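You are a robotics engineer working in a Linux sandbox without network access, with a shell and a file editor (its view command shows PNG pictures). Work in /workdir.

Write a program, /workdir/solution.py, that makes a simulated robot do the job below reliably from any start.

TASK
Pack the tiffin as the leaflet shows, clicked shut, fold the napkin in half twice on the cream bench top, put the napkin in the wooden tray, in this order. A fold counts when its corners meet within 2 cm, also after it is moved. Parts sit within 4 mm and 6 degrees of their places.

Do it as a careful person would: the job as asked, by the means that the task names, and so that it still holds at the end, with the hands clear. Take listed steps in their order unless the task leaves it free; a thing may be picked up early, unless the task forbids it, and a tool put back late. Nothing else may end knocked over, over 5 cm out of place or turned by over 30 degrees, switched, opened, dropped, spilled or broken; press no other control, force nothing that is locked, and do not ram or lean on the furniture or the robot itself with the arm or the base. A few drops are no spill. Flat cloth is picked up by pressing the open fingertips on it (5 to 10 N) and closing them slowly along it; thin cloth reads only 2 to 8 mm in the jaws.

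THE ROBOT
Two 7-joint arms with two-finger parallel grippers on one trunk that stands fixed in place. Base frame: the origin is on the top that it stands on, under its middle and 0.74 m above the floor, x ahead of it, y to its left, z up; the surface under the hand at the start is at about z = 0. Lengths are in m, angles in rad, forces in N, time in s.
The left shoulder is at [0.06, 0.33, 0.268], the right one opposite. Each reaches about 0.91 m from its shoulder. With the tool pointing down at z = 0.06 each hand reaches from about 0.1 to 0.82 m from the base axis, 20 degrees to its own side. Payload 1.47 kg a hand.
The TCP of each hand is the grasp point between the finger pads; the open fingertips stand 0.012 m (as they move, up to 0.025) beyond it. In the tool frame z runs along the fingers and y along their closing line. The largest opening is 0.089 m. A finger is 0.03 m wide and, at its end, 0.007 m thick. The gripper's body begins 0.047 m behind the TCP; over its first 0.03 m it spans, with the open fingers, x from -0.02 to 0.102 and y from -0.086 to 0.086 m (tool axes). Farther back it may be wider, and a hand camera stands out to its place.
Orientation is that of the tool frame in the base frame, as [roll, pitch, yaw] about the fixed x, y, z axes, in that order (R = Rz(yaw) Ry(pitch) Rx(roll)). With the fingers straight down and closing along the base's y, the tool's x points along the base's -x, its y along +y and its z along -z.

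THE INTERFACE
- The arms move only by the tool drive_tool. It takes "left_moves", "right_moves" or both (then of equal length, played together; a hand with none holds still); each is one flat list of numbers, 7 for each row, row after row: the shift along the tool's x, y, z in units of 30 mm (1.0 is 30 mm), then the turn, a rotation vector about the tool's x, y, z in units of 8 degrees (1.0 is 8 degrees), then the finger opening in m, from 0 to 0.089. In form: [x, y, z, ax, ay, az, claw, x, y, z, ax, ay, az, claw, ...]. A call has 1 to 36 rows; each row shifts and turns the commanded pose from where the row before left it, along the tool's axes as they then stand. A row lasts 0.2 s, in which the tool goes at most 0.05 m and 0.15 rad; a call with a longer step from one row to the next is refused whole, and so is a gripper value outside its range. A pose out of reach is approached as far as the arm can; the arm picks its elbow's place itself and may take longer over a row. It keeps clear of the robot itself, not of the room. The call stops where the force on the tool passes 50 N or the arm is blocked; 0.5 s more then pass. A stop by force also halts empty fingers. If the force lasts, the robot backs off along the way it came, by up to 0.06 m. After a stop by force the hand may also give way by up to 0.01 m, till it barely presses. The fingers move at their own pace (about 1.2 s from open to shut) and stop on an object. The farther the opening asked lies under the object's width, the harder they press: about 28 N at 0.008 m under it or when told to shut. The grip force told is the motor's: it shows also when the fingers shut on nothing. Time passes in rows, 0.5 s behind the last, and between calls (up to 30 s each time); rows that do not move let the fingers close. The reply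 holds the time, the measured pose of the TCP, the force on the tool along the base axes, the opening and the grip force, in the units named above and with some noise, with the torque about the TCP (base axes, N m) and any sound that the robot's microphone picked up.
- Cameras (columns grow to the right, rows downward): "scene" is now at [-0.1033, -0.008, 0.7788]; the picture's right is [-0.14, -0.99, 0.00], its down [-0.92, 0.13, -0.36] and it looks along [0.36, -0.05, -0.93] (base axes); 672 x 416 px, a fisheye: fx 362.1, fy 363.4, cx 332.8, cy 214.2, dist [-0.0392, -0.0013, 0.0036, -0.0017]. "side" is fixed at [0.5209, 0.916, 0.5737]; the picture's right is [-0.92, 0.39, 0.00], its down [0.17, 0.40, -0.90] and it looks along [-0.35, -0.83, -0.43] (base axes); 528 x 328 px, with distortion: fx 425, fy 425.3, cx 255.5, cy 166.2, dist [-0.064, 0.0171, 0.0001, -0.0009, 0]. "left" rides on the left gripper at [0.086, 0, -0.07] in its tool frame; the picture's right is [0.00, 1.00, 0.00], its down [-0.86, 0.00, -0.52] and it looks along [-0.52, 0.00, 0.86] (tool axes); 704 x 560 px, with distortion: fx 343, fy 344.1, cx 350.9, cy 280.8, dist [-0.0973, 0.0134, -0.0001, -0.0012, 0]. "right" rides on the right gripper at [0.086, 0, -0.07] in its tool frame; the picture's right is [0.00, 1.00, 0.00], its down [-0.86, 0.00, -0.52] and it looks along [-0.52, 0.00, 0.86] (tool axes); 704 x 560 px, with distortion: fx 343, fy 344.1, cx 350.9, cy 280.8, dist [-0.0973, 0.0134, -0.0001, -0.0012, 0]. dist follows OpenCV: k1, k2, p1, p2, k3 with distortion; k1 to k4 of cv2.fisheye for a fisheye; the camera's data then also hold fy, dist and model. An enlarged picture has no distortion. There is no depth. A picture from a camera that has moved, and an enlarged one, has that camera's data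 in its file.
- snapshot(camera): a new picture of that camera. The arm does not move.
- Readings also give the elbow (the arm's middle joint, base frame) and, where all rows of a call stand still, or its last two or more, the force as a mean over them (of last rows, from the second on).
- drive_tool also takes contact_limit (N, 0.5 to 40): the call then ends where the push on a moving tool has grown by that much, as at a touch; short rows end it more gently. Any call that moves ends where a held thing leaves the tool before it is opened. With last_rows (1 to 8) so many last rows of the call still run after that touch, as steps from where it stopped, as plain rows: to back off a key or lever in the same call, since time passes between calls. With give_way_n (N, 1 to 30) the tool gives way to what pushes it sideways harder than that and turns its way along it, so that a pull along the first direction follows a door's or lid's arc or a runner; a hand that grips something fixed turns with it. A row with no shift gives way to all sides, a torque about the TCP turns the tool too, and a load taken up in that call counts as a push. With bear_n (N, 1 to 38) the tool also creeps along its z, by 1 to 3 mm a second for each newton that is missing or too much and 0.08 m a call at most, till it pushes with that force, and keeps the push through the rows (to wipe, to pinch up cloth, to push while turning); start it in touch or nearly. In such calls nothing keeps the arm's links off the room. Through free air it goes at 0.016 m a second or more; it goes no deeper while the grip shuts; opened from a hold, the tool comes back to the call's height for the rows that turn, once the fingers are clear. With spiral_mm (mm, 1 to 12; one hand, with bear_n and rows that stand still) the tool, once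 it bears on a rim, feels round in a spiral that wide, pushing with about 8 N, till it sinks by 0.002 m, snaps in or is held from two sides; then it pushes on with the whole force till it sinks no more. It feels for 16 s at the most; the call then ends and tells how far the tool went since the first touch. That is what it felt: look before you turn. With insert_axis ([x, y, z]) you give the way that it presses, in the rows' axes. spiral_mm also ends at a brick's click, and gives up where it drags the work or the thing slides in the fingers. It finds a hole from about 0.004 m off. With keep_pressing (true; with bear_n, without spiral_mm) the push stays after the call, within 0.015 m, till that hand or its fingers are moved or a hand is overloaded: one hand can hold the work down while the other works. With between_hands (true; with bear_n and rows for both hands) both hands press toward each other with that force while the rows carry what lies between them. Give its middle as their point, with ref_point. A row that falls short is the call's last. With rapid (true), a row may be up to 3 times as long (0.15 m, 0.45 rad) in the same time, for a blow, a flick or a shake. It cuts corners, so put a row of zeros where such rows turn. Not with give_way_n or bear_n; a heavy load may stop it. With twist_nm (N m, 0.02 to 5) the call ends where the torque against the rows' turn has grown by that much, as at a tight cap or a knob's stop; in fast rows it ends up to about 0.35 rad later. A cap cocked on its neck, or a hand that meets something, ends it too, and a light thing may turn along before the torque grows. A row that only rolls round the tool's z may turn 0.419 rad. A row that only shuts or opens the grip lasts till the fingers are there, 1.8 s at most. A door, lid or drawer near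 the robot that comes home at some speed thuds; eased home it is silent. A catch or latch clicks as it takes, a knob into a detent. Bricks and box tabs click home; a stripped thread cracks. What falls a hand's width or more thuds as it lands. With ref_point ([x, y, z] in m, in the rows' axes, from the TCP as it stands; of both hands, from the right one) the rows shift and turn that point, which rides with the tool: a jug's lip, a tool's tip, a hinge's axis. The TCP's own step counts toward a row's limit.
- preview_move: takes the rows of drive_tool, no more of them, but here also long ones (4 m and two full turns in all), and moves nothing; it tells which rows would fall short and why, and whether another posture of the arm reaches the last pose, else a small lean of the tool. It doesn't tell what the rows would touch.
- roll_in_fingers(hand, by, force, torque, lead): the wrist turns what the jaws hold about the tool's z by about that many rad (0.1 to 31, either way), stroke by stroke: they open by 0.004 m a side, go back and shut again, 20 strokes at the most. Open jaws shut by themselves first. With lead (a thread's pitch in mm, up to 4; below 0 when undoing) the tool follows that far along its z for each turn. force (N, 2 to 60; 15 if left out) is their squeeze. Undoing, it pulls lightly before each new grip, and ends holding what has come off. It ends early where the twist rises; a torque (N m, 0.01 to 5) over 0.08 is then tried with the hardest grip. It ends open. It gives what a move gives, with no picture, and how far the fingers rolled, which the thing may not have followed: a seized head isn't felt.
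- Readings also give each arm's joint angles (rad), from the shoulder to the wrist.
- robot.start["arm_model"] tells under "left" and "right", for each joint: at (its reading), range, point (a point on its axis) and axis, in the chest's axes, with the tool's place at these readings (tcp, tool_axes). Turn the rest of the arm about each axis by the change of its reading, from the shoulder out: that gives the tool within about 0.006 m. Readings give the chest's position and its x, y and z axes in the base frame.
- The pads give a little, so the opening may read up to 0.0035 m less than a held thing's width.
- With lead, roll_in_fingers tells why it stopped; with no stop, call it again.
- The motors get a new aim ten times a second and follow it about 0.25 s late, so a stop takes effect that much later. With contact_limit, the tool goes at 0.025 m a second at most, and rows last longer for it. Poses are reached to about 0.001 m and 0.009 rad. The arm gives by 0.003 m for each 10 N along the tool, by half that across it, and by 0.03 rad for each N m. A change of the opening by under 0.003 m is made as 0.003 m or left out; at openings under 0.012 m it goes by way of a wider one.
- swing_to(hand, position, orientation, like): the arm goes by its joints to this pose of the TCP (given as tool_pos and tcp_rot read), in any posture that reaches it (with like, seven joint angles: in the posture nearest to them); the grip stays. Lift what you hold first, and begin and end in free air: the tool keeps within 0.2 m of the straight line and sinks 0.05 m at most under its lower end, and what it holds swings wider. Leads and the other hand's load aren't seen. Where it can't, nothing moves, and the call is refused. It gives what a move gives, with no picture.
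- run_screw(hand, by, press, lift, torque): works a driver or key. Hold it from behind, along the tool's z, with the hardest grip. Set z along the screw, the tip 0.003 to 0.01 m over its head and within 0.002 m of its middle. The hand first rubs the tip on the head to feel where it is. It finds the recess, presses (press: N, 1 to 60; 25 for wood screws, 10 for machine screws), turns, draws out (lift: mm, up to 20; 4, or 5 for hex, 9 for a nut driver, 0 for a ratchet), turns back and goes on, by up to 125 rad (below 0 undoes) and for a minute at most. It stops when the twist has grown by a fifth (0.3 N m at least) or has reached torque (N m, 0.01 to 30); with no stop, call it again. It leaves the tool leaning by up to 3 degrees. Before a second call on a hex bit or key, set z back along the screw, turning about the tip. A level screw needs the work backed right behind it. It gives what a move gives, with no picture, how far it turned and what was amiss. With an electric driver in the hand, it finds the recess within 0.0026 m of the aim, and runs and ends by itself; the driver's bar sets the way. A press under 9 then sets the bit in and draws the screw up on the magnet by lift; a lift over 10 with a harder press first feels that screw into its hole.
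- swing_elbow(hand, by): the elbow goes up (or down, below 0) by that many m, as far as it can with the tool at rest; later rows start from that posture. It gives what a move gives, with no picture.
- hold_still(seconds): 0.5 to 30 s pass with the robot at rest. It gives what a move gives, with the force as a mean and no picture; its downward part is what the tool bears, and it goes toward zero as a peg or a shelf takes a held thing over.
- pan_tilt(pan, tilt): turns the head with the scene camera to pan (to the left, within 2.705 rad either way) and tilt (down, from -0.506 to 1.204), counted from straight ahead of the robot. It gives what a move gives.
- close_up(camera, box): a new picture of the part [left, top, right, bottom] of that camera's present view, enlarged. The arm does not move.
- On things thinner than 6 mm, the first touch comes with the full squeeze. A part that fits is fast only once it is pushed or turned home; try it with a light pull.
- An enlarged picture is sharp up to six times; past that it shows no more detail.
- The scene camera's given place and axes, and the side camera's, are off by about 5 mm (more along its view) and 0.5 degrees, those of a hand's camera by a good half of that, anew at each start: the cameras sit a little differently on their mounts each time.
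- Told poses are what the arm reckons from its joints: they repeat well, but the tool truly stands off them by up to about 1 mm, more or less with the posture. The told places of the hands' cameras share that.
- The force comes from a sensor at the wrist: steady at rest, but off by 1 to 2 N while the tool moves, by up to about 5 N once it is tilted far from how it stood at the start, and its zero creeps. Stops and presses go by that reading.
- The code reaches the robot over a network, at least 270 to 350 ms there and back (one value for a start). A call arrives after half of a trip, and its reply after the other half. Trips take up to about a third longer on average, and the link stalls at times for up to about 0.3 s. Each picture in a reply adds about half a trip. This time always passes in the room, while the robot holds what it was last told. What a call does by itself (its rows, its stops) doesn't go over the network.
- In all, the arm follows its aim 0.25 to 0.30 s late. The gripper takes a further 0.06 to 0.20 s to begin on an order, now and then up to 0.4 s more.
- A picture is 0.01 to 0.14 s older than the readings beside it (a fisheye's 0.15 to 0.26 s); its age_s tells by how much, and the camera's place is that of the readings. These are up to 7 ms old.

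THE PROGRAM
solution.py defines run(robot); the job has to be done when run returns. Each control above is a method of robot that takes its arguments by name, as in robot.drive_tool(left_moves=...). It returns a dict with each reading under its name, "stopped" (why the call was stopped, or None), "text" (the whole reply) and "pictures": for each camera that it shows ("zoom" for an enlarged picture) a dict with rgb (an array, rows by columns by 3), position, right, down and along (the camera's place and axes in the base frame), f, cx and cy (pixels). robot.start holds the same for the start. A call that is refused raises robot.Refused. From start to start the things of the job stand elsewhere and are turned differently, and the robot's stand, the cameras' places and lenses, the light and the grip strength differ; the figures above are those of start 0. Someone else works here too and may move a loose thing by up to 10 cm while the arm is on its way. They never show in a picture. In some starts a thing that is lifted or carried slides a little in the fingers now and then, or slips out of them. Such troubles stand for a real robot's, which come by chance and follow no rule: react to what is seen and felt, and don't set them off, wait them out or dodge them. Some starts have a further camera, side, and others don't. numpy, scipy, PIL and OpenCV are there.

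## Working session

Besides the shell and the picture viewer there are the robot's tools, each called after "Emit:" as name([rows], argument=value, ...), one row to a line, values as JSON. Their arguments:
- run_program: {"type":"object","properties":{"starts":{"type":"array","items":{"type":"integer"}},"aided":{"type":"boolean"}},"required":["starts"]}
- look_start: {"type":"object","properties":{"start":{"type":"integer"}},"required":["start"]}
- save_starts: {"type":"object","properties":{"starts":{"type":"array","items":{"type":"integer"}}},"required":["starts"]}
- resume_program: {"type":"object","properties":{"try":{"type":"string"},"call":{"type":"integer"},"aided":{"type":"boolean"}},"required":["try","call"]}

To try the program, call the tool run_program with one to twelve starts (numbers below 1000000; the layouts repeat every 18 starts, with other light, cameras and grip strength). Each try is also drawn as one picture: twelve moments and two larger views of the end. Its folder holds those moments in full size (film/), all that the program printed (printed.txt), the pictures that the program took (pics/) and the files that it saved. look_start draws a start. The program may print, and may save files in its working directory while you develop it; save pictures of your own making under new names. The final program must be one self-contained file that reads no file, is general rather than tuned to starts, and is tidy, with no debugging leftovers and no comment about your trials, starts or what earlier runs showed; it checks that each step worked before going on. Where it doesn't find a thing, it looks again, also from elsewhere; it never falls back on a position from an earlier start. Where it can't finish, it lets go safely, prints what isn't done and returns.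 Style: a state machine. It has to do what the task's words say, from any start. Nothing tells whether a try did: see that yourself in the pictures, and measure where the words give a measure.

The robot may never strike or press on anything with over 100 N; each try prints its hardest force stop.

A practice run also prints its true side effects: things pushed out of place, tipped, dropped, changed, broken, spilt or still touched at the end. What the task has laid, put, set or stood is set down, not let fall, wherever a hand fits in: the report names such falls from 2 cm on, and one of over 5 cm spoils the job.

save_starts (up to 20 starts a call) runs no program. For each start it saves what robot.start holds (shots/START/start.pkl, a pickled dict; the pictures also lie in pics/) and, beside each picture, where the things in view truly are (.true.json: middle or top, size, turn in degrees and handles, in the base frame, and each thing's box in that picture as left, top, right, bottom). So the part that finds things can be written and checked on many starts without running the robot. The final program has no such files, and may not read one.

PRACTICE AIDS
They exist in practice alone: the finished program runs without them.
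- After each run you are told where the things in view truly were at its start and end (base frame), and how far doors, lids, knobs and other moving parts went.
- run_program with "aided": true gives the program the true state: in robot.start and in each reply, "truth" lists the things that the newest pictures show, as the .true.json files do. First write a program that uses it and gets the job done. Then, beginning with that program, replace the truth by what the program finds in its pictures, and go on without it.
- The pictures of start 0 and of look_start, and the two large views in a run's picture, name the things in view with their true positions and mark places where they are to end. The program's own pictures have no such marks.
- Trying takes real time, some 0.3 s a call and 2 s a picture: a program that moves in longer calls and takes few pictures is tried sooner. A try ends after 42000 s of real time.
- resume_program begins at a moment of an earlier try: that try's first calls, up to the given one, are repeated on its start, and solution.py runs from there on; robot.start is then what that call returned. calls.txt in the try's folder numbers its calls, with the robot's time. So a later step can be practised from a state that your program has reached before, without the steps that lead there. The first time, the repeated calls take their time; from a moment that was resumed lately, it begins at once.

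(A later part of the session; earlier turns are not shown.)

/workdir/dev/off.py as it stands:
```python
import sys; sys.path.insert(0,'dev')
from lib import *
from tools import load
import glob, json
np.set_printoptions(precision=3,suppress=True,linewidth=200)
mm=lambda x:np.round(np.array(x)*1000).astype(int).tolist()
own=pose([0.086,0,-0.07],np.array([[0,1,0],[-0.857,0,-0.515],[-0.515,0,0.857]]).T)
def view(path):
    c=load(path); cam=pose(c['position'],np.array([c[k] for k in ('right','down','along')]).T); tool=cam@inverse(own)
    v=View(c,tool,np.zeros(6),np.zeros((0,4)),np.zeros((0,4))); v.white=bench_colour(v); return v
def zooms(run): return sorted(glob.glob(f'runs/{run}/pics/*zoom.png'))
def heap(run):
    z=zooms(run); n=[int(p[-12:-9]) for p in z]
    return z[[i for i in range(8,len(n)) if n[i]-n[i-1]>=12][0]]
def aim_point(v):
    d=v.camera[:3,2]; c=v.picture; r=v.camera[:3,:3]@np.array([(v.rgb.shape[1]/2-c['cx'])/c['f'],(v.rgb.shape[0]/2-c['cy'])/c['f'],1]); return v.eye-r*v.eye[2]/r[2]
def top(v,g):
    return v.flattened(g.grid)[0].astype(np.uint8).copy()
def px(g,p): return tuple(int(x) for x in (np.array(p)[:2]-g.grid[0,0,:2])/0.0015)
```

```bash
cd /workdir && cat src/40_find.py src/42_things.py
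```

```text
# ---------------------------------------------------------- finding things

BENCH = vector(0.02, -0.75), vector(0.7, 0.75)
ROUND = np.arange(-180, 180, 15) * DEG


def best_fit(views, guesses, reach, merit=lambda sighting: 0.0, step=0.0012, keep=4):
    """Slides each guess to where it fits, refines the likeliest, and gives the best with its merit."""
    merits = np.array([guess.scan(views, reach, step) + merit(guess) for guess in guesses])
    likely = [guesses[i] for i in np.argsort(-merits)[:keep]]
    for guess in likely:
        fit(views, [guess], 2.5 * step)
    return max(((guess, guess.score(views) + merit(guess)) for guess in likely), key=lambda found: found[1],
               default=(None, 0.0))


def colour_map(view, name, low, high, height, pitch):
    """A grid, and on it 1 where the picture has this colour, 0 where not and 0.4 where it shows nothing."""
    grid = level_grid(low, high, height, pitch)
    image, seen = view.flattened(grid)
    return np.where(seen, has_colour(image, view.white, name), 0.4), grid


def colour_share(views, frame, patches):
    """The share of a thing's patches, given in its own frame for each eye, that shows the right colour."""
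    shares = []
    for view in views:
        for points, colour in patches(apply(inverse(frame), view.eye)):
            points = apply(frame, points)
            hits = has_colour(view.colours(points), view.white, colour)[view.sees(points)]
            shares += [min(1.0, 1.4 * hits.mean())] if len(hits) else []
    return np.mean(shares or 0.0)


def distinct(points):
    return [point for i, point in enumerate(points) if all(norm(point - other) > 0.008 for other in points[:i])]


def find_slab(views, shape, colour, half, height):
    """The board or the tray: a rectangle of one colour."""
    def pattern(x, y):
        beyond = np.maximum(abs(x) - half[0], abs(y) - half[1])
        return np.where(beyond < 0, 1.0, -1.0) * (abs(beyond) < 0.03)

    face = [(level_grid(-np.array(half), half, height, 0.01).reshape(-1, 3), colour)]
    guesses = [Sighting(shape, raised(frame, -height)) for view in views
               for _, frame in find_pattern(*colour_map(view, colour, *BENCH, height, 0.005), pattern, 0.26,
                                            np.arange(-90, 90, 4) * DEG)]
    return best_fit(views, guesses, 0.012, lambda guess: colour_share(views, guess.pose, lambda eye: face) - 1, 0.003)


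def find_leaflet(views):
    guesses = []
    for view, yaw in product(views, np.arange(-24, 25, 4) * DEG):
        guesses.append(Sighting(leaflet_shape, upright((0.5, 0), yaw)))
        shifts = level_grid((-0.14, -0.4), (0.14, 0.4), 0, 0.006).reshape(-1, 3)
        guesses[-1].pose = shift(shifts[guesses[-1].scores([view], shifts, 0.003).argmax()]) @ guesses[-1].pose
    return best_fit(views, guesses, 0.009, step=0.003)


def find_carrier(views, room, shape, stack, low, high):
    rings = (stack, [TIN_RADIUS]) if stack else (0.006, [0.058, 0.045, 0.0405])
    middles = distinct([middle for view in views for middle in find_circles(view, low, high, *rings, 25)
                        if room.free_top(middle, ['carrier', 'board'][:1 + bool(stack)]) > 0.02])
    guesses = [Sighting(shape, upright(room.on_ground(middle), yaw), STANDING)
               for middle, yaw in product(middles[:12], np.arange(0, 360, 10) * DEG)]
    likely = sorted(guesses, key=lambda guess: -guess.scan(views, 0.006, 0.002))[:8]
    mouth = [(SLOT + vector(0, np.linspace(-0.004, 0.004, 5), SLOT_TOP), 'black')]
    return best_fit(views, [turned for guess in likely for turned in guess.fan(4)], 0.004,
                    lambda guess: 0.1 * colour_share(views, guess.pose, lambda eye: mouth), keep=6)


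def find_lumps(views, part, low, high, count):
    """Likely middles of a roundish thing of the part's size and colours, at any height."""
    pitch, scores = part.radius / 14, []
    grids = np.array([level_grid(low, high, height, pitch) for height in np.arange(0.01, 0.15, 0.013)])
    for grid, view in product(grids, views):
        image = view.colours(grid)
        share = np.max([has_colour(image, view.white, colour) for colour in (part.wall, part.top)], axis=0)
        scores.append(roundness(view, grid, part.radius * np.array([0.8, 0.95, 1.1])) * cv2.blur(1.0 * share, (15, 15)))
    scores = np.reshape(scores, (len(grids), len(views), *grids.shape[1:3])).sum(1)
    return [grids[scores.argmax(0)[peak]][peak] for peak in peaks(scores.max(0), count, 8)]


def find_tumbled(views, part, low, high, count):
    """Likely poses of a part that may lie anyhow."""
    step = max(part.radius / 9, 0.002)
    shifts = step * vector(*choices(range(-3, 4), range(-3, 4), range(-6, 7, 3)))
    for middle in find_lumps(views, part, low, high, count):
        frames = shift(middle) @ part.attitudes @ shift(-part.middle)
        scores = np.array([Sighting(part.shape, frame).scores(views, shifts, step / 2) for frame in frames])
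        frames = shift(shifts[scores.argmax(1)]) @ frames
        merits = scores.max(1) + [0.3 * colour_share(views, frame, part.patches) for frame in frames]
        yield from frames[np.argsort(-merits)[:6]]


# ------------------------------------------------------ the tiffin's parts
# Each has its outline, patches of colour and balls in its own frame, and knows where to guess it in pictures.

@dataclass
class Hold:
    """Ways to hold a part: tool poses in its frame with their merits, and what the jaws read on it."""
    grasps: np.ndarray
    merits: np.ndarray
    width: float
    slack: float = 0.018
    entry: tuple = (0, 0, 0)    # how far from its place on the part the hand comes down


@dataclass(eq=False)
class Part:
    """A round part: its size and colours, where its foot belongs in the carrier, and how it is held."""
    name: str
    radius: float
    height: float
    wall: str
    top: str
    seat: np.ndarray
    tips: np.ndarray    # the middle of the fingertips that hold it
    width: float        # what the jaws read on it
    base: str = None    # the part that it is lined up with, if not the carrier
    spread, tilted = STANDING, (0.005, 0.005, 0.001, 0.06, 0.06, 1e-5)
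    loose = (0.003, 0.003, 0.001, 0.03, 0.03, 1e-5)
    symmetry, beside = ROUND, None
    attitudes = turn(Z, 2.4 * np.arange(150)) @ turn(Y, np.arccos(np.linspace(1, -1, 150)))

    @property
    def middle(self):
        return (0.006 if self.name == 'cover' else self.height / 2) * Z

    @property
    def is_lid(self):
        return self.name.endswith('lid')

    clicks = is_lid

    @property
    def nests(self):
        return self.radius == TIN_RADIUS

    @property
    def balls(self):
        size = min(self.height / 2, 0.008)
        around = (self.radius - size) * towards(np.linspace(0, 2 * np.pi, int(3 * self.radius / size)))
        layers = [around + z * Z for z in np.linspace(size, self.height - size, int(self.height / size / 1.5))]
        core = min(self.height / 2, self.radius)
        return np.vstack([balls_at(np.vstack(layers), size), [0, 0, core, core]])

    def tubes(self, frame):
        hollow = self.radius - 0.003 if self.tips[1] else -1
        return [tube(apply(frame, self.height * Z), self.radius, hollow)]

    def shape(self, eye):
        if self.is_lid and eye[2] < -0.4 * norm(eye):
            rim, floor = (circle(self.radius - 0.0023, depth * Z) for depth in (0, 0.0105))
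            return np.vstack([can(eye, self.radius, 0 * Z, self.height), rim, floor[floor[:, :2] @ eye[:2] < 0]])
        if self.is_lid:
            return can(eye, self.radius, 0 * Z, self.height, 0.0014)
        if self.name != 'cover':
            return can(eye, self.radius, 0.0016 * Z, self.height - 0.0016)
        return np.vstack([circle(self.radius, 0.006 * Z), can(eye, self.width / 2, 0.02 * Z, 0.006)])

    def patches(self, eye):
        around = towards(heading(eye) + np.linspace(-0.6, 0.6, 7))
        wall = np.vstack([self.radius * around + share * self.height * Z for share in (0.4, 0.65)])
        face = self.radius * np.vstack([share * around for share in (-0.2, 0.2, 0.6)])
        rise, sideways = eye[2] / norm(eye), norm(eye[:2]) - self.radius > 0.2 * abs(eye[2])
        patches = (face + self.height * Z, self.top), (face, self.wall), (wall, self.wall)
        return compress(patches, (rise > 0.55, rise < -0.4, sideways and (self.height > 0.03 or rise <= 0.55)))

    def guesses(self, views, room, low, high):
        rim = BOARD_TOP / 2 + (0.006 if self.name == 'cover' else self.height)
        middles = distinct([middle for view in views
                            for middle in find_circles(view, low, high, rim, [self.radius], 7)])
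        return [frame for middle in middles for frame in room.stances(middle, self.radius)]

    def hold(self):
        """A tin by its rim, the others across their middle."""
        sides, pitches = ((0, np.pi), (0,)) if self.tips[1] else ((0,), (0, -10, 10, -20))
        yaw, side, pitch = choices(ROUND, sides, np.array(pitches) * DEG)
        grasps = turn(Z, yaw) @ shift(self.tips) @ pointing(side, pitch)
        return Hold(by_tips(grasps, self.width), -0.03 * abs(pitch), self.width)


class Handle:
    """The origin lies in the middle of the bar's underside; x runs along the bar and z into the loop."""
    name, seat, base, is_lid, clicks, nests = 'handle', POST_SHOULDER * Z, None, False, True, False
    spread = tilted = 0.005, 0.005, 0.002, 0.06, 0.06, 0.05
    loose = 0.003, 0.003, 0.003, 0.08, 0.05, 0.05
    symmetry, beside = np.array([0, np.pi]), None
    bend = towards(np.linspace(0, np.pi / 2, 5))[:, :2] * 0.01 + (LOOP_HALF - 0.01, LOOP_TOP - 0.01)
    half = np.vstack([(LOOP_HALF, 0.018), (LOOP_HALF, 0.022), bend, np.c_[[0.02, 0.014, 0.008, 0.003], [LOOP_TOP] * 4]])
    loop = np.insert(np.vstack([half, half[::-1] * [-1, 1]]), 1, 0, axis=1)
    balls = np.vstack([balls_at(vector(np.linspace(-0.053, 0.053, 12), 0, BAR_HALF[2]), 0.009),
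                       balls_at(loop, LOOP_RADIUS)])

    def tubes(self, frame):
        return [tube(ball[:3] + ball[3] * Z, ball[3], height=0.03)
                for ball in moved_balls(frame, self.balls[[0, 2, 4, 7, 9, 11, 13, 16, 19, 22, 25, 28, 31]])]

    def shape(self, eye):
        return np.vstack([block(eye, BAR_HALF[2] * Z, BAR_HALF), rod(eye, self.loop, LOOP_RADIUS)])

    def patches(self, eye):
        return [(self.balls[:12, :3], 'black'), (self.loop, 'black')]

    def guesses(self, views, room, low, high):
        """Lying or standing, also with one end on the board."""
        def pattern(x, y):
            beyond = np.maximum(abs(x) - BAR_HALF[0], abs(y) - 0.007)
            return np.where(beyond < 0, 1.0, -1.0) * ((beyond < 0) | (beyond > 0.012))

        for view in views:
            for _, bar in find_pattern(*colour_map(view, 'black', low, high, 0.014, 0.002), pattern, 0.085,
                                       np.arange(0, 180, 5) * DEG, 2):
                for frame, posture, aside in product((bar, bar @ turn(Z, np.pi)), (LYING, np.eye(4)), (0, 0.01)):
                    ends = np.array([room.on_ground(apply(frame, (end * BAR_HALF[0], aside, 0))) for end in (-1, 1)])
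                    slope = turn(Y, (ends[0, 2] - ends[1, 2]) / (2 * BAR_HALF[0]))
                    yield upright(ends.mean(0), yaw_of(frame)) @ slope @ posture

    def hold(self):
        """Standing, by the top of its loop, with the fingertips just over the bar."""
        grasps = shift(0.013 * Z) @ pointing(self.symmetry)
        return Hold(by_tips(grasps, 2 * LOOP_RADIUS), np.zeros(2), 2 * LOOP_RADIUS, 0.022)

    def by_end(self):
        """Lying, by one end of its bar."""
        end, side, lean = choices((1, -1), (0, np.pi), np.arange(-45, 46, 15) * DEG)
        tips = vector(end * 0.056, 0.0095 * abs(np.sin(lean)) - 0.0045, BAR_HALF[2])
        grasps = shift(tips) @ turn(X, -np.pi / 2) @ pointing(side, lean)
        return Hold(by_tips(grasps, 2 * BAR_HALF[2]), -0.015 * abs(lean), 2 * BAR_HALF[2], 0.016)

    def by_legs(self):
        """Lying, across both legs of its loop, with the camera on the loop's side."""
        pitch, width = np.array([90, 84]) * DEG, 2 * (LOOP_HALF + LOOP_RADIUS)
        grasps = shift(0.028 * Z) @ pointing(-np.pi / 2, pitch) @ shift(0.004 * Z)
        return Hold(by_tips(grasps, width), np.array([0, -0.005]), width, OPEN - width, 0.005 * Z)


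class Tiffin(Handle):
    """The closed tiffin, known and held by its handle."""
    name = 'carrier'

    def tubes(self, frame):
        return super().tubes(frame) + [tube(place_of(frame), 0.058)]


class Spoon:
    """The origin is the end of the stem; z runs to the bowl and x into its dome."""
    name, seat, base, is_lid, clicks, nests = 'spoon', SLOT + 0.004 * Z, None, False, False, False
    spread = 0.005, 0.005, 0.0003, 0.01, 0.01, 0.2
    loose = tilted = 0.003, 0.003, 0.001, 0.05, 0.05, 0.05
    symmetry, beside = np.array([np.pi]), vector(-0.04, 0, 0.044)
    balls = np.vstack([balls_at(np.outer(np.arange(0.006, 0.08, 0.01), Z), 0.006), [0, 0, BOWL[2], 0.0135]])

    def tubes(self, frame):
        return [tube(apply(frame, 0.032 * Z), 0.015), tube(apply(frame, BOWL + 0.014 * Z), 0.014)]

    def shape(self, eye):
        rise, angles = np.linspace(0.036, 0.078, 15), np.linspace(0, 2 * np.pi, 33)
        ray = unit((eye - BOWL) / BOWL_SIZE)
        aside = unit(np.cross(ray, Z))
        contour = BOWL_SIZE * (np.outer(np.cos(angles), aside) + np.outer(np.sin(angles), np.cross(ray, aside)))
        dome = lines(BOWL + contour, np.gradient(contour, axis=0))[contour[:, 0] > 0]
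        rim = BOWL_SIZE * vector(0, np.cos(angles), np.sin(angles))
        rim = lines(BOWL + rim, np.gradient(rim, axis=0))[(eye[0] < 0) | (rim @ ray > 0)]
        stem = [lines(vector(-0.0011 * side * np.sign(eye[0] * eye[1]), side * (0.0065 - 0.019 * rise), rise), Z)
                for side in (1, -1)]
        return np.vstack([dome, rim, *stem])

    def patches(self, eye):
        return [(BOWL + 0.004 * np.array([X, X + Y, X - Y, X + Z, X - Z]), 'steel')]

    def hold(self):
        """By the flats of its stem, from the side."""
        yaw, pitch = choices((np.pi / 2, -np.pi / 2), np.array([55, 45, 65]) * DEG)
        grasps = shift(0.057 * Z) @ pointing(yaw, pitch) @ shift(0.009 * Z)
        return Hold(by_tips(grasps, 0), -0.01 * abs(pitch - 55 * DEG), 0.002, 0.016)


def tin(colour, top, level):
    return Part(colour + ' tin', TIN_RADIUS, 0.04, colour, top, (0.005 + level * TIN_PITCH) * Z,
                vector(0, 0.0405, 0.025), 0.006)


HANDLE, TIFFIN, SPOON = Handle(), Tiffin(), Spoon()
PARTS = [tin('yellow', 'yellow', 0), tin('green', 'pale', 1), tin('red', 'pale', 2),
         Part('salt pot', 0.018, 0.036, 'blue', 'pale', SALT_RING + 0.004 * Z, 0.02 * Z, 0.036),
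         Part('pickle pot', 0.018, 0.025, 'pale', 'red', 0.081 * Z, 0.011 * Z, 0.0345, 'red tin'),
         Part('salt lid', 0.021, 0.013, 'blue', 'blue', SALT_RING + 0.031 * Z, 0.003 * Z, 0.0416, 'salt pot'),
         Part('pickle lid', 0.021, 0.013, 'orange', 'orange', 0.097 * Z, 0.003 * Z, 0.0416, 'pickle pot'),
         Part('cover', TIN_RADIUS, 0.026, 'pale', 'pale', 0.113 * Z, 0.016 * Z, 0.0192), HANDLE, SPOON]
NAMED = {part.name: part for part in PARTS}
```

```bash
cd /workdir && cat src/50_scout.py; cat dev/e_d.py; cat dev/job.sh
```

```text
# ------------------------------------------------- keeping track of things

class Scout:
    """Finds the things, remembers where they are and tells the room about them."""

    def __init__(self, mover, eyes):
        self.mover, self.eyes, self.room = mover, eyes, mover.room
        self.carrier = None
        self.places, self.seated = {}, {}

    def record(self, part, frame):
        self.places[part.name], self.room.tubes[part.name] = frame, part.tubes(frame)

    def forget(self, part):
        self.places.pop(part.name, None)
        self.room.tubes.pop(part.name, None)

    def record_carrier(self, frame):
        own = [(0.008 * Z, 0.058), (SALT_RING + 0.012 * Z, 0.023), (SLOT + SLOT_TOP * Z, 0.012)]
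        own += [(post + POST_TOP * Z, POST_RADIUS) for post in POSTS]
        self.carrier, self.room.tubes['carrier'] = frame, [tube(apply(frame, top), radius) for top, radius in own]
        for name, seat in self.seated.items():
            self.room.tubes['carrier'] += NAMED[name].tubes(frame @ seat)

    def stack(self):
        return max((part.seat[2] + part.height for part in PARTS[:3] if part.name in self.seated), default=0.0)

    def outline(self, eye):
        """The carrier's outline as it is packed by now."""
        shown = [NAMED[name] for name in ('salt lid', 'handle') if name in self.seated]
        return np.vstack([carrier_shape(eye, self.stack(), HANDLE not in shown)]
                         + [part.shape(eye - part.seat) + [*part.seat, 0, 0, 0, 0] for part in shown])

    def survey(self, attempt):
        """Finds the board, the tray, the leaflet and the carrier; each attempt looks from elsewhere."""
        mover, room, aside = self.mover, self.room, 0.06 * attempt * (-1) ** attempt
        if not attempt:
            mover.drive({arm: [raised(arm.aim, 0.1)] for arm in mover.arms})
        mover.rest(mover.right)
        mover.travel(mover.left, shift(abs(aside) * (Z * 0.3 - X)) @ REST['left'])
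        mover.call('pan_tilt', pan=2 * aside, tilt=1.1)
        views = [self.eyes.look(camera) for camera in ('scene', 'left', 'right')]
        found = {'board': find_slab(views, board_shape, 'board', BOARD_HALF, BOARD_TOP),
                 'tray': find_slab(views, tray_shape, 'wood', (TRAY_HALF, TRAY_HALF), TRAY_TOP),
                 'leaflet': find_leaflet(views)}
        self.note('survey', [round(float(merit), 2) for _, merit in found.values()])
        for name, (sighting, merit) in found.items():
            if merit < 0.2:
                raise Setback(f'the {name} is not to be seen')
            fit(views[1:], [sighting], 0.005)
            setattr(room, name, sighting.pose)
        room.front = apply(room.leaflet, LEAFLET_LENGTH * np.sin(LEAFLET_LEAN) * X)[0] + 0.02
        room.right = min(-0.44, room.tray[1, 3] - 0.18)
        self.seek_carrier(views, (0.1, room.tray[1, 3]), (room.leaflet[0, 3], room.board[1, 3]))

    def refit(self, name, shape, views):
        """Sets the place of the board, the tray or the leaflet right. Tells whether the pictures show it."""
        sighting, merit = best_fit(views, [Sighting(shape, getattr(self.room, name))], 0.018, step=0.002)
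        self.note('refit', name, mm(place_of(sighting.pose - getattr(self.room, name))), round(float(merit), 2))
        if merit > 0.4:
            setattr(self.room, name, sighting.pose)
        return merit > 0.4

    def seek_carrier(self, views, low, high):
        sighting, merit = find_carrier(views, self.room, self.outline, self.stack(), low, high)
        self.note('carrier', round(float(merit), 2))
        if merit < (0.2 if len(views) > 1 else 0.3):
            raise Setback('the carrier is not to be seen')
        self.record_carrier(sighting.pose)

    def find_tray(self, arm):
        """Measures the tray anew, and looks for it all around if it has been moved."""
        view = self.eyes.look_at(arm, place_of(self.room.tray), 0.25, 0.4)
        if not self.refit('tray', tray_shape, [view]):
            sighting, merit = find_slab([view], tray_shape, 'wood', (TRAY_HALF, TRAY_HALF), TRAY_TOP)
            if merit < 0.2:
                raise Setback('the tray is not to be seen')
            self.room.tray = sighting.pose

    def covered(self, cloth):
        """The points of the carrier's footprint that lie under the cloth."""
        points = apply(self.carrier, FOOTPRINT)
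        return points[cloth.query(points[:, :2])[0] < 0.003]

    def sight_carrier(self):
        return Sighting(self.outline, self.carrier, STANDING)

    def find_carrier_again(self, arm):
        """Looks for the carrier far around its last place, and then closely."""
        middle = place_of(self.carrier)
        for reach, distance in ((0.17, 0.4), (0.03, 0.3)):
            view = self.eyes.look_at(arm, middle + 0.04 * Z, reach + 0.09, distance, yaw=yaw_of(arm.pose) + 0.7)
            self.seek_carrier([view], middle - reach - 0.07, middle + reach + 0.07)
            middle = place_of(self.carrier)

    def calibrate(self, arm, yaws):
        """Learns how the hand's camera sits on its mount, from pictures of the carrier from several sides."""
        views = [self.eyes.look_at(arm, place_of(self.carrier) + 0.05 * Z, 0.11, distance, lean * DEG, yaw * DEG)
                 for yaw, distance, lean in zip(yaws, (0.26, 0.33, 0.26), (25, 8, 25))]
        alone = [best_fit([view], self.sight_carrier().fan(6), 0.016)[0] for view in views]
        effects = np.vstack([np.c_[np.eye(2), -view.carrier[:2, :2]] for view in views])
        rough = np.linalg.lstsq(effects, np.ravel([one.pose[:2, 3] for one in alone]), rcond=0.05)[0]
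        turns = [yaw_of(inverse(self.carrier) @ one.pose) for one in alone]
        sighting, mount = alone[1], self.eyes.mounts[arm.name] + [*rough[2:], 0, 0, 0, 0]
        sighting.pose = upright((*rough[:2], self.carrier[2, 3]), yaw_of(self.carrier) + np.median(turns))
        for reach in (0.006, 0.004, 0.0025):
            mount = fit(views, [sighting], reach, mount)
        self.note('mount', mm(rough[2:]), mm(mount), [round(float(sighting.score([view])), 2) for view in views])
        if min(sighting.score([view]) for view in views) < 0.4:
            raise Setback('the pictures of the carrier do not agree')
        self.eyes.mounts[arm.name] = mount
        self.record_carrier(sighting.pose)

    def match(self, part, views, frames, reach, spread=None, expected=True):
        """The part's pose near one of these, if the pictures show it there. Glare may hide its colour."""
        def colours(guess):
            return colour_share(views, guess.pose, part.patches)

        guesses = [Sighting(part.shape, frame, spread or (part.spread if frame[2, 2] > 0.999 else part.tilted))
                   for frame in frames]
        sighting, merit = best_fit(views, guesses, reach, colours, max(0.001, reach / 8))
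        self.last = sighting and (round(float(merit - colours(sighting)), 2), round(float(colours(sighting)), 2))
        if not sighting:
            return None
        coloured, outlined = colours(sighting), merit - colours(sighting)
        shown = outlined > 0.42 and coloured > (0.15 if expected else 0.55) or expected and outlined > 0.8
        return sighting.pose if shown else None

    def search(self, parts, first=None, turned=0.0):
        """Looks for these loose parts from ever more places, around the given point first."""
        arm, views = self.mover.left, []
        board, carrier = place_of(self.room.board), place_of(self.carrier)
        first = board - 0.05 * X if first is None else first
        stations = [(first, -70), (first, 20), (first, 90), (carrier, 60),
                    (carrier, -60), (board * [0.5, 1, 1], 0), (carrier * [0.5, 1, 1], 0), (board + 0.12 * Y, -120)]
        for i, (point, yaw) in enumerate(stations):
            self.eyes.aim(arm, point, 0.4, 18 * DEG, yaw * DEG + turned)
            views.append(self.eyes.look(arm.name))
            if i == 2:
                self.refit('board', board_shape, views)
            low, high = np.maximum(point - 0.33, BENCH[0]), np.minimum(point + 0.33, BENCH[1])
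            for part in parts if i >= 2 else ():
                if part.name not in self.places:
                    frames = [frame for frame in part.guesses(views[-3:], self.room, low, high)
                              if self.room.free_top(place_of(frame), ['board', 'tray']) > 0.004]
                    frame = self.match(part, views[-3:], frames, 0.01, expected=False)
                    self.note('find', part, frame, self.last)
                    if frame is not None:
                        self.record(part, frame)
            if all(part.name in self.places for part in parts):
                return
        raise Setback(f'the {next(part.name for part in parts if part.name not in self.places)} is not to be seen')

    def find_spoon(self):
        """Looks for the spoon in the holder, which stands in one of two corners of the board."""
        for aside, side in product((130, 60, 200), (0, np.pi)):
            holder = self.room.board @ turn(Z, side) @ shift(HOLDER)
            frames = [holder @ turn(Z, yaw) for yaw in (0, np.pi)]
            self.room.tubes['spoon'] = SPOON.tubes(holder)
            view = self.eyes.look_at(self.mover.left, apply(holder, 0.06 * Z), 0.07, 0.25, 35 * DEG,
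                                     yaw_of(holder) + aside * DEG)
            frame = self.match(SPOON, [view], frames, 0.014)
            self.note('find', SPOON, frame, self.last)
            if frame is not None:
                return self.record(SPOON, frame)
        raise Setback('the spoon is not to be seen')

    def picture_of(self, arm, part, frame):
        balls = moved_balls(frame, part.balls)
        middle = balls[:, :3].mean(0)
        return self.eyes.close_up(arm.name, middle, (norm(balls[:, :3] - middle) + balls[:, 3]).max() + 0.02)

    def confirm(self, arm, part):
        """Makes sure that the part still stands where it was seen, and measures it anew."""
        old = self.places[part.name]
        frame = self.match(part, [self.picture_of(arm, part, old)], [old], 0.008)
        self.note('confirm', part, frame, self.last)
        if frame is None:
            self.forget(part)
            raise Setback(f'the {part.name} is no longer where it was')
        self.record(part, frame)
        return frame

    def check_carrier(self, arm):
        """Measures the carrier anew. Tells whether it still stands about where it did."""
        view = self.eyes.close_up(arm.name, place_of(self.carrier) + 0.06 * Z, 0.115)
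        sighting, merit = best_fit([view], self.sight_carrier().fan(4), 0.006)
        self.note('check', sighting.pose, round(float(merit), 2))
        if merit > 0.35:
            self.record_carrier(sighting.pose)
        return merit > 0.35

    def sight_slot(self, arm):
        """Sets the carrier's place right by a close look at the spoon's slot."""
        view = self.eyes.close_up(arm.name, apply(self.carrier, SLOT + SLOT_TOP * Z), 0.025)
        guess = Sighting(slot_shape, self.carrier, STANDING[:5] + (1e-5,))
        sighting, merit = best_fit([view], [guess], 0.003, step=0.0005)
        self.note('check', sighting.pose, round(float(merit), 2), np.round(1000 * place_of(sighting.pose - self.carrier), 1))
        if merit > 0.45:
            self.record_carrier(sighting.pose)

    def pickle_astray(self, arm):
        """The pickle lid's pose, and the step from there to the middle of the red tin and the carrier."""
        self.check_carrier(arm)
        red, lid = NAMED['red tin'], NAMED['pickle lid']
        home = self.carrier @ shift(red.seat)
        view = self.picture_of(arm, red, home)
        rim, merit = best_fit([view], [Sighting(red.shape, home, STANDING)], 0.008, step=0.001)
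        frame = self.match(lid, [view], [self.carrier @ shift(lid.seat)], 0.008)
        self.note('confirm', red, rim.pose, round(float(merit), 2)); self.note('confirm', lid, frame, self.last)
        if frame is None:
            raise Setback('the pickle pot is not to be seen in the red tin')
        return frame, place_of(blend(home, rim.pose, 0.7 * (merit > 0.42)) - frame) * [1, 1, 0]

    def check_seat(self, arm, part, seat, felt):
        """Tells whether the part is seen in this seat, and was felt to go home. If it is only near, that is noted."""
        self.forget(part)
        if part is SPOON:
            self.eyes.aim(arm, apply(self.carrier, SLOT + 0.06 * Z), 0.27, 35 * DEG, yaw_of(self.carrier))
        if not self.check_carrier(arm):
            self.find_carrier_again(arm)
        home, spread = self.carrier @ seat, STANDING if part is HANDLE else part.loose
        frame = self.match(part, [self.picture_of(arm, part, home)], [home], 0.008, spread)
        self.note('seat', part, frame, self.last, None if frame is None else (mm(place_of(inverse(home) @ frame)), round(np.arccos(min(frame[2, 2], 1)) / DEG)))
        if frame is None:
            return False
        allowed = {'handle': 0.006, 'pickle pot': 0.007, 'pickle lid': 0.005}.get(part.name, 0.004)
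        if not felt or apart(frame, self.carrier @ shift(part.seat)) > allowed or frame[2, 2] < np.cos(6 * DEG):
            self.seated.pop(part.base if part.is_lid and not felt else None, None)
            self.record_carrier(self.carrier)
            self.record(part, frame)
            return False
        self.seated[part.name] = seat if part is HANDLE else inverse(self.carrier) @ frame
        self.record_carrier(self.carrier)
        return True

# drop injection: DROPS = how often each part is let go in mid carry
TRUE = {'cover': 'steel cover', 'handle': 'carrying handle', 'spoon': 'tiffin spoon', 'carrier': 'tiffin carrier'}
DROPS = dict.fromkeys(NAMED, 2) | {'spoon': 1, 'handle': 1, 'carrier': 0}
STATS = True
_hook = hook
def hook(job, robot):
    s = _hook(job, robot); m, p, k = job.mover, job.packer, job.scout
    dice = np.random.default_rng(START); left = dict(DROPS) if not callable(DROPS) else DROPS(dice); carry, rows = p.carry, m.rows
    def dropping(arm, errand, low=False):
        name = errand.part.name
        if not left.get(name): return carry(arm, errand, low)
        def cut(some, **o):
            m.rows = rows; way = some[arm]; n = int(dice.integers(0, max(1, min(len(way) - 1, 13)))); left[name] -= 1
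            z = (way[n][0] @ p.held)[2, 3]
            with suppress(Setback): rows({arm: way[:n] + [(g, min(max(arm.width + 0.004, 0.012), OPEN)) for g, _ in way[n:n + 3]]})
            m.call('hold_still', seconds=1); job.eyes.look(arm.name); t = s.t[TRUE.get(name, name)]
            job.note('DROP', name, f'row {n}/{len(way)} from', mm(z), 'to', mm(t['centre']), 'foot', mm(t['foot_top_z'][0]), 'tilt', t['tilt'], 'hand', mm(place_of(arm.pose)))
            raise Slipped('it slipped out of the fingers')
        m.rows = cut
        try: return carry(arm, errand, low)
        finally: m.rows = rows
    p.carry = dropping
    if STATS:
        pack = p.pack
        def packing(part, failures):
            t = s.t.get(TRUE.get(part.name, part.name))
            if part.base and part.base not in k.seated and not left[part.name] or failures > 4 or part.nests and not left[part.name] and any(q.name not in k.seated for q in PARTS[:min(PARTS.index(part), 3)]):
                return job.note('SKIP', part.name)
            if failures and part.name not in k.places and part.name in p.tried and part.name not in p.clicked:
                try: k.search([part], np.array(t['centre']) * [1, 1, 0]) if part is not SPOON and (t['tilt'] < 50 or part is HANDLE) else k.search([], np.array(t['centre']) * [1, 1, 0])
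                except Setback: pass
                t = s.t[TRUE.get(part.name, part.name)]
                if part.name not in k.places:
                    m.room.tubes[part.name] = [tube((*t['centre'][:2], t['foot_top_z'][1]), getattr(part, 'radius', 0.05))]
                    return job.note('LOST', part.name, mm(t['centre']), t['tilt'], t['yaw'], 'call', s.n)
            return pack(part, failures)
        p.pack = packing
        job.first_fold = None
    return s
#!/bin/bash
# job.sh ['START: (run, call[, pkl, state])', ...] [extra devfile]
cd /workdir; echo "RESUME = {$1}" > /tmp/e_job.py
dev/build.sh dev/x_common.py dev/x_job.py $2 /tmp/e_job.py; python3 -c "import solution"
```

```bash
cd /workdir && cat dev/x_job.py dev/x_common.py dev/ed.py; cat dev/drops.py dev/t84.py dev/t85.py; ls runs | tail -30
```

```text
import pickle, traceback
def hook(job, robot):
    m, e, k, p, f = job.mover, job.eyes, job.scout, job.packer, job.folder
    s = Spy(m, robot); log = open('log.txt', 'a')
    def true_carrier():
        t = s.t['tiffin carrier']; return upright([*t['centre'][:2], t['foot_top_z'][0]], t['yaw'] * DEG) @ shift([-0.011, 0.022, 0])
    def note(tag, *a):
        a = list(a)
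        try:
            if tag in ('find', 'confirm', 'seat'):
                part, frame = a[:2]; t = s.t[{'cover': 'steel cover', 'handle': 'carrying handle', 'spoon': 'tiffin spoon', 'carrier': 'carrying handle'}.get(part.name, part.name)]
                if frame is not None:
                    own = {'handle': 0.0185 * Z, 'carrier': 0.0185 * Z, 'spoon': (0.005, 0, 0.053)}.get(part.name) if part.name in ('handle', 'spoon', 'carrier') else part.height / 2 * Z
                    frame = mm(apply(frame, own) - t['centre'])
                a[:2] = part.name, frame
                if tag == 'seat': a += ['true', mm(apply(inverse(true_carrier()), t['centre']) - part.seat), t['tilt']]
            if tag == 'check': d = inverse(true_carrier()) @ a[0]; a[0] = (mm(place_of(d)[:2]), round(float(yaw_of(d) / DEG), 1))
            if tag in ('strip', 'quarter'):
                c = apply(inverse(f.hem if tag == 'strip' else f.quarter), np.array(s.t['napkin']['own_corners']))
                a += ['true', str(mm(c)).replace(' ', ''), *([mm(spread(c))] if tag == 'quarter' else [])]
        except KeyError: a = [x.name if hasattr(x, 'name') else mm(place_of(x)) if getattr(x, 'shape', 0) == (4, 4) else x for x in a]
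        if tag == 'STATE':
            a += ['call', BASE[0] + s.n]
            pickle.dump(dict(state=a[0], room=m.room.__dict__, mounts=e.mounts, whites=e.whites, carrier=k.carrier, places=k.places, seated=k.seated, tried=p.tried, clicked=p.clicked, waiting=[q.name for q in job.waiting], spreads=job.spreads, cloth=job.cloth, to_do=job.to_do, aims=[(q.aim, q.opening) for q in m.arms],
                             folder={n: ([(c.pose, c.hems, c.score) for c in v] if n == 'tops' and v else v) for n, v in f.__dict__.items() if n in ('middle', 'hem', 'tops', 'sense', 'quarter', 'splays')}), open(f'st_{BASE[0] + s.n}.pkl', 'wb'))
        print(f'{getattr(s, "time", 0):.0f}', tag, *a, file=log, flush=True)
    k.note = p.note = m.note = f.note = job.note = note
    return s
BASE = [0]
def revive(job, path):
    m, e, k, p, f = job.mover, job.eyes, job.scout, job.packer, job.folder
    d = pickle.load(open(path, 'rb')); m.room.__dict__.update(d['room']); e.mounts, e.whites = d['mounts'], d['whites']; k.carrier, k.places, k.seated = d['carrier'], d['places'], d['seated']
    p.tried, p.clicked = d.get('tried', {}), d.get('clicked', set()); job.waiting = [NAMED[n] for n in d.get('waiting', [n.name for n in PARTS if n.name not in k.seated])]; job.spreads = d.get('spreads', 0); job.cloth = d.get('cloth')
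    job.to_do = d.get('to_do', job.to_do); f.__dict__.update(d.get('folder', {}))
    if f.tops: f.tops = [Corner(*c) for c in f.tops]
    for arm, (aim, opening) in zip(m.arms, d.get('aims', [])): arm.aim, arm.opening = aim, opening
    return d.get('state')
def mend_start(robot):
    st = dict(pickle.load(open(f'/workdir/shots/{START % 18}/start.pkl', 'rb'))); st.update({k: v for k, v in robot.start.items() if k not in ('pictures', 'truth')})
    st['truth'] = robot.start.get('truth', []); robot.start = st
RESUME = {}
def run(robot):
    try:
        if START in RESUME:
            assert robot.start['time_s'] > 1, 'resume driver on a fresh start'
            r, call, *more = RESUME[START]; mend_start(robot); job = Job(robot); BASE[0] = call; hook(job, robot)
            state = revive(job, f'/workdir/runs/{r:03d}_start{START}/' + (more[0] if more else f'st_{call}.pkl')); job.eyes.look('left'); job.eyes.look('right')
            if job.cloth is None and job.waiting: job.cloth = KDTree(job.folder.inspect().cloth()[:, :2])
            job.run(getattr(job, more[1] if more[1:] else state))
        else: job = Job(robot); hook(job, robot); job.run(job.survey)
    except Exception: print(traceback.format_exc()[-700:])

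import os
np.set_printoptions(precision=3, suppress=True, linewidth=200)
class Spy:
    def __init__(self, m, robot):
        self.t = {t['name']: t for t in robot.start.get('truth', [])}; self.m = m; call = m.call; self.n = 0
        def spy(control, **kw):
            try: r = call(control, **kw)
            except Setback as why: print('REFUSED', str(why)[:250], *([mm(kw['position']), np.round(kw['like'], 2), 'from', mm(place_of(m.arms[kw['hand'] == 'right'].pose)), np.round(m.arms[kw['hand'] == 'right'].joints, 2)] if 'like' in kw else []), file=open('log.txt', 'a')); raise
            self.n += 1
            if r.get('stopped') and 'spiral_mm' not in kw and ('contact_limit' not in kw or max(norm(a.force) for a in m.arms) > 15): print('STOPPED', self.n, control, r['stopped'][:120], [(mm(place_of(a.pose)), np.round(a.force).tolist()) for a in m.arms], file=open('log.txt', 'a'))
            for t in r.get('truth', []): self.t[t['name']] = t
            if 'time_s' in r: self.time = r['time_s']
            self.text = r['text']
            return r
        m.call = spy
    def corners(self, cam='scene'):
        self.m.call('snapshot', camera=cam); return np.array(self.t['napkin']['own_corners'])
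def spread(c): return norm(c[:, None] - c).max()
def mm(x): return np.round(np.array(x) * 1000).astype(int).tolist()
START = int(os.getcwd().split('start')[-1]) if 'start' in os.getcwd() else 0
def room_from_truth(room, t, packed=True):
    k = t['tiffin carrier']; C = upright([*k['centre'][:2], 0], k['yaw']*DEG) @ shift([-0.011, 0.022, 0])
    f = lambda x, y: tuple(apply(C, [x, y, 0])[:2])
    T = lambda x, y, r, z: tube((*f(x, y), z), r)
    room.tubes['carrier'] = [T(0, 0, 0.058, 0.008), T(0, -0.0785, 0.023, 0.012), T(0.0744, 0, 0.013, 0.037), T(0.0507, 0, 0.007, 0.155), T(-0.0507, 0, 0.007, 0.155)]
    room.tubes['tiffin'] = [T(0, 0, 0.06, 0.185), T(0, -0.0785, 0.023, 0.045), T(0.0744, 0, 0.015, 0.125)]
    k = t['napkin tray']; room.tray = upright([*k['top'][:2], 0], k['yaw']*DEG)
    k = t.get('yellow chopping board', {'centre': [0.35, 0.475] if t.get('tiffin spoon', {'centre': [1]})['centre'][0] > 0.18 else [0.3, 0.525], 'yaw': -90}); room.board = upright([*k['centre'][:2], 0], (k['yaw']+90)*DEG)
    k = t['leaflet']; room.leaflet = upright([*k['centre'][:2], 0], (k['yaw']+90)*DEG) @ shift([-0.0965, 0, 0])
    room.right = min(-0.44, room.tray[1, 3] - 0.18); room.front = t['cream bench top']['top'][0] + 0.38
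    return C
def why(m, arm, goals, width, ignore=(), partner=NOBODY):
    goals = in_pieces([goals], 0.1, 0.6)[0]; out = []
    for swing in (0, 1, -1):
        joints = arm.seeds(goals[0][None], swing)
        for n, g in enumerate(goals):
            joints, ok = arm.solve(g[None], joints)
            if not ok[0]: out.append(f'ik@{n}/{len(goals)} {np.round(joints[0], 1)}'); break
            column, upper, fore, _, hand = arm.balls(joints[0], width); links = np.vstack([upper, fore])
            terms = dict(hand=m.room.gap(hand, ignore), links=m.room.gap(links) - 0.01, self=ball_gap(hand, np.vstack([column, upper, MAST])) - 0.012, mast=ball_gap(links, MAST) - 0.015, fore=ball_gap(fore, column) + 0.01, partner=ball_gap(np.vstack([links, hand]), partner) - 0.016)
            k = min(terms, key=terms.get)
            if terms[k] < 0: out.append(f'{k}{mm(terms[k])}@{n}/{len(goals)}'); break
        else: return 'ok'
    return ','.join(out)
def setup(robot):
    m = Mover(robot); s = Spy(m, robot); e = Eyes(m); f = Folder(m, e)
    room_from_truth(m.room, s.t)
    def note(*a):
        c = s.corners() if a[0] in ('back', 'over', 'done', 'done2', 'hung', 'done3') else None
        if c is not None:
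            c = apply(inverse(f.sheet), c)
            if a[0] in ('hung', 'done3'): c = c - c.mean(0)
        print(*a, *([] if c is None else [str(mm(c)).replace(' ', '')]), *([mm(spread(c))] if a[0] in ('done2', 'done3') else []), end='\n' if a[0] in ('done', 'done2', 'done3') else '; ')
        return c
    f.note = note
    return m, s, e, f
def sub(path, old, new, count=1):
    s = open(path).read(); assert old in s, (path, old); open(path, 'w').write(s.replace(old, new, count))
def cut(path, a, b, new):
    s = open(path).read(); i = s.index(a); j = s.index(b, i) if b else len(s); open(path, 'w').write(s[:i] + new + s[j:])
B, V, H, M, EY, F, T, G, S, P, N = ('/workdir/src/' + n + '.py' for n in '10_base 20_see 25_shapes 30_move 35_eyes 40_find 42_things 45_gingham 50_scout 55_pack 60_napkin'.split())
import sys; sys.path.insert(0,'dev')
from t71 import *
import re, os
def full_view(path,d,width=0.02):
    c=load(path); cam=pose(c['position'],np.array([c[k] for k in ('right','down','along')]).T); tool=cam@inverse(own)
    v=View(c,tool,d['mounts']['left'],np.vstack([moved_balls(tool,hand_balls(width)),[[0.06,0.33,z,0.051] for z in (0.03,0.08,0.13,0.18,0.23)]]),np.zeros((0,4))); v.white=d['whites']['left']; return v
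def cases(run=134):
    out=[]
    for f in sorted(glob.glob(f'runs/{run}_*/log.txt')):
        r=f.split('/')[1]; calls=[l.split() for l in open(f'runs/{r}/calls.txt')]; L=open(f).read().splitlines()
        pic=dict(zip([int(c[0]) for c in calls if c[-1] in ('snapshot','close_up')],[p for p in sorted(glob.glob(f'runs/{r}/pics/*.png'),key=lambda p:int(p.split('/')[-1].split('_')[0])) if '/000_' not in p]))
        for i,l in enumerate(L):
            m=re.search(r'^(\d+) DROP (.*) row (\d+)/(\d+) from (\d+) to (\[.*?\]) foot (-?\d+) tilt (\d+)',l)
            if not m: continue
            st=next(int(x.split()[-1]) for x in L[i:] if ' STATE ' in x)
            snaps=[int(c[0]) for c in calls if c[-1]=='snapshot' and float(c[1])>int(m[1])+1.5][:3]
            out.append(dict(run=r,name=m[2],centre=np.array(eval(m[6]))/1000,tilt=int(m[8]),st=st,pics=[pic[n] for n in snaps],later=[pic[n] for n in pic if snaps and n>snaps[-1]][:6],t=int(m[1]),dt=float(calls[snaps[-1]-1][1])-int(m[1]) if snaps else 999))
    return out
def crop(v,p,r=0.07,size=150):
    c=v.project(p); h=r*v.scale(p)
    M=np.array([[size/2/h,0,size/2-c[0]*size/2/h],[0,size/2/h,size/2-c[1]*size/2/h]])
    return cv2.warpAffine(v.rgb,M,(size,size),flags=cv2.INTER_CUBIC),M
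def sheet(ims,cols,path):
    ims=ims+[ims[0]*0]*(-len(ims)%cols); cv2.imwrite(path,np.vstack([np.hstack(ims[i:i+cols]) for i in range(0,len(ims),cols)])[...,::-1])
if __name__=='__main__':
    ims=[]; C=cases()
    print(len(C),sum(c['dt']<40 for c in C))
    for i,c in enumerate(C):
        if c['tilt']>28 and c['name'] not in('handle','spoon') and c['dt']<40 and c['centre'][2]>0:
            d=pickle.load(open(f"runs/{c['run']}/st_{c['st']}.pkl",'rb')); im=crop(full_view(c['pics'][1],d),c['centre'],0.08 if 'tin' in c['name'] else 0.045,140)[0]
            cv2.putText(im,f"{i} {c['tilt']}",(2,12),0,0.45,(255,255,255)); ims.append(im)
    sheet(ims,9,'v/a.png')
from drops import *
import time
from multiprocessing import Pool
C=cases()
def one(i):
    c=C[i]; d=pickle.load(open(f"runs/{c['run']}/st_{c['st']}.pkl",'rb')); part=NAMED[c['name']]; views=[full_view(p,d) for p in c['pics']]
    if sum(v.sees(c['centre'][None])[0] for v in views)<3: return ''
    t=time.time(); mid=c['centre']+[0.03,-0.05,0]
    lumps=find_lumps(views,part,mid-0.2,mid+0.2,8); ds=[norm((l-c['centre'])*[1,1,.4]) for l in lumps]
    frames=list(find_tumbled(views,part,mid-0.2,mid+0.2,3)); col=lambda g:colour_share(views,g.pose,part.patches)
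    s,me=best_fit(views,[Sighting(part.shape,f,TUMBLED) for f in frames],0.004,col,0.002,keep=6)
    err=apply(s.pose,part.height/2*Z)-c['centre']; tilt=round(np.arccos(s.pose[2,2])/DEG); bad=norm(err)>0.005 or abs(tilt-c['tilt'])>8
    return f"\n{i} {c['name']} t{c['tilt']} lump#{np.argmin(ds)} {mm(lumps[np.argmin(ds)]-c['centre'])} -> {mm(err)} t{tilt} {me-col(s):.2f} {col(s):.2f} {time.time()-t:.0f}s" if bad else f" [{me-col(s):.2f}/{col(s):.1f}]"
if __name__=='__main__':
    ids=[int(a) for a in sys.argv[1:]] or [i for i,c in enumerate(C) if c['name'] not in('handle','spoon') and c['dt']<40 and c['centre'][2]>0 and (c['tilt']>8 or i%3==0)]
    print(''.join(Pool(2).map(one,ids)))
from drops import *
from multiprocessing import Pool
C=cases()
def rough(v,part,f):
    eye=apply(inverse(f),v.eye); z=part.height*(eye[2]>0)
    pts=np.array([part.radius*np.linspace(0.4,-0.8,13)[:,None]*towards(heading(eye)+a) for a in (-0.5,0,0.5)])+z*Z
    t=sample(v.tones,v.project(apply(f,pts.reshape(-1,3)))).reshape(3,13,3).max(-1)
    return np.median(abs(t[:,3:]-t[:,:-3]).max(1)), abs(eye[2])/norm(eye)
def one(i):
    c=C[i]; d=pickle.load(open(f"runs/{c['run']}/st_{c['st']}.pkl",'rb')); part=NAMED[c['name']]; views=[full_view(p,d) for p in c['pics']]
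    if sum(v.sees(c['centre'][None])[0] for v in views)<3: return None
    mid=c['centre']; frames=list(find_tumbled(views,part,mid-1.5*part.radius,mid+1.5*part.radius,1)); col=lambda g:colour_share(views,g.pose,part.patches)
    s,me=best_fit(views,[Sighting(part.shape,f,TUMBLED) for f in frames],0.004,col,0.002,keep=6)
    z=[full_view(p,d) for p in c['later'][:2] if 'zoom' in p]
    return (c['tilt']>90)==part.is_lid, f"{i}:"+','.join(f"{100*rough(v,part,s.pose)[0]:.0f}" for v in views+z)
ids=[i for i,c in enumerate(C) if (c['name'] in('yellow tin','salt lid','pickle lid') or c['tilt']>130) and c['dt']<40 and c['centre'][2]>0]
R=[r for r in Pool(2).map(one,ids) if r]
for o in (True,False): print('open' if o else 'closed',' '.join(t for k,t in R if k==o))
130_start95
130_start96
130_start97
130_start99
131_start96
132_start95
133_start108
133_start110
133_start113
133_start116
133_start118
133_start120
133_start122
133_start123
133_start124
133_start125
133_start127
133_start133
134_start144
134_start145
134_start146
134_start147
134_start148
134_start149
134_start151
134_start153
134_start154
134_start156
134_start158
134_start161
```

```bash
cd /workdir && for d in runs/133_*; do echo "$d: $(tr '\n' '|' < $d/printed.txt | cut -c1-420)"; done; cat dev/t71.py
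```

```text
runs/133_start108: pack: the fingers met something on the way to the handle|Done.|
runs/133_start110: Done.|
runs/133_start113: pack: the yellow tin is no longer where it was|pack: the salt pot does not sit in its place|pack: the handle is no longer where it was|check_second_fold: the corners of the second fold do not meet|first_fold: the fingers closed on no cloth|first_fold: the fingers closed on no cloth|first_fold: the napkin does not come to lie flat|first_fold: the napkin does not come to lie flat|first_fold: the napkin does not come to
runs/133_start116: survey: the board is not to be seen|survey: the board is not to be seen|survey: the board is not to be seen|pack: the yellow tin met something on its way down|pack: the red tin is no longer where it was|Done.|
runs/133_start118: Done.|
runs/133_start120: pack: it slipped out of the fingers|pack: the hands find no way to move the yellow tin|pack: the hands find no way to move the yellow tin|pack: the hands find no way to move the yellow tin|pack: the yellow tin is no longer where it was|pack: the hands find no way to move the yellow tin|pack: the yellow tin is no longer where it was|Not done: packing the tiffin, folding the napkin, putting the napkin in the tray|
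runs/133_start122: pack: the salt pot does not sit in its place|pack: the arm cannot bring the salt lid there|pack: the arm cannot bring the salt lid there|pack: it slipped out of the fingers|pack: it slipped out of the fingers|pack: the fingers met something on the way to the handle|pack: it slipped out of the fingers|Done.|
runs/133_start123: pack: the pickle pot is no longer where it was|pack: the spoon is no longer where it was|pack: the arm cannot bring the spoon there|Done.|
runs/133_start124: pack: the red tin is no longer where it was|pack: it slipped out of the fingers|Done.|
runs/133_start125: pack: it slipped out of the fingers|pack: the spoon is no longer where it was|Done.|
runs/133_start127: park: it slipped out of the fingers|Done.|
runs/133_start133: pack: the red tin is no longer where it was|pack: it slipped out of the fingers|pack: it slipped out of the fingers|pack: the spoon is not to be seen|pack: the spoon is not to be seen|pack: the spoon is not to be seen|pack: the spoon is not to be seen|pack: the spoon is not to be seen|pack: the spoon is not to be seen|Not done: packing the tiffin, folding the napkin, putting the napkin in the tray|
import sys; sys.path.insert(0,'dev')
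from off import *
import pickle
def state(run,n):
    d=pickle.load(open(f'runs/{run}/st_{n}.pkl','rb'))
    class R: start=pickle.load(open(f'shots/{int(run.split("start")[1])%18}/start.pkl','rb'))
    m=Mover(R); e=Eyes(m); k=Scout(m,e); p=Packer(m,e,k); m.room.__dict__.update(d['room']); k.carrier,k.places,k.seated=d['carrier'],d['places'],d['seated']; p.note=k.note=m.note=print
    return d,m,e,k,p
if __name__=='__main__':
  for run,n,pics in (('126_start58',12,('013','015')),('126_start67',38,('035','038'))):
    d,m,e,k,p=state(run,n)
    print(run,mm(place_of(k.carrier)),yaw_of(k.carrier)/DEG)
    mid=place_of(k.carrier)
    for q,reach in zip(pics,(0.17,0.03)):
        v=view(f'runs/{run}/pics/{q}_zoom.png')
        low,high=mid-reach-0.07,mid+reach+0.07
        c=find_circles(v,low,high,0.006,[0.058,0.045,0.0405],25)
        print(q,[(mm(x[:2]),mm(m.room.free_top(x,['carrier']))) for x in c[:6]])
        s,me=find_carrier([v],m.room,k.outline,0,low,high); print(mm(place_of(s.pose)),yaw_of(s.pose)/DEG,me)
        gs=[Sighting(k.outline,upright(m.room.on_ground(c[0]),y),STANDING) for y in np.arange(0,360,5)*DEG]
        print(np.round([g.scan([v],0.006,0.002) for g in gs],2))
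        mid=place_of(s.pose)
```

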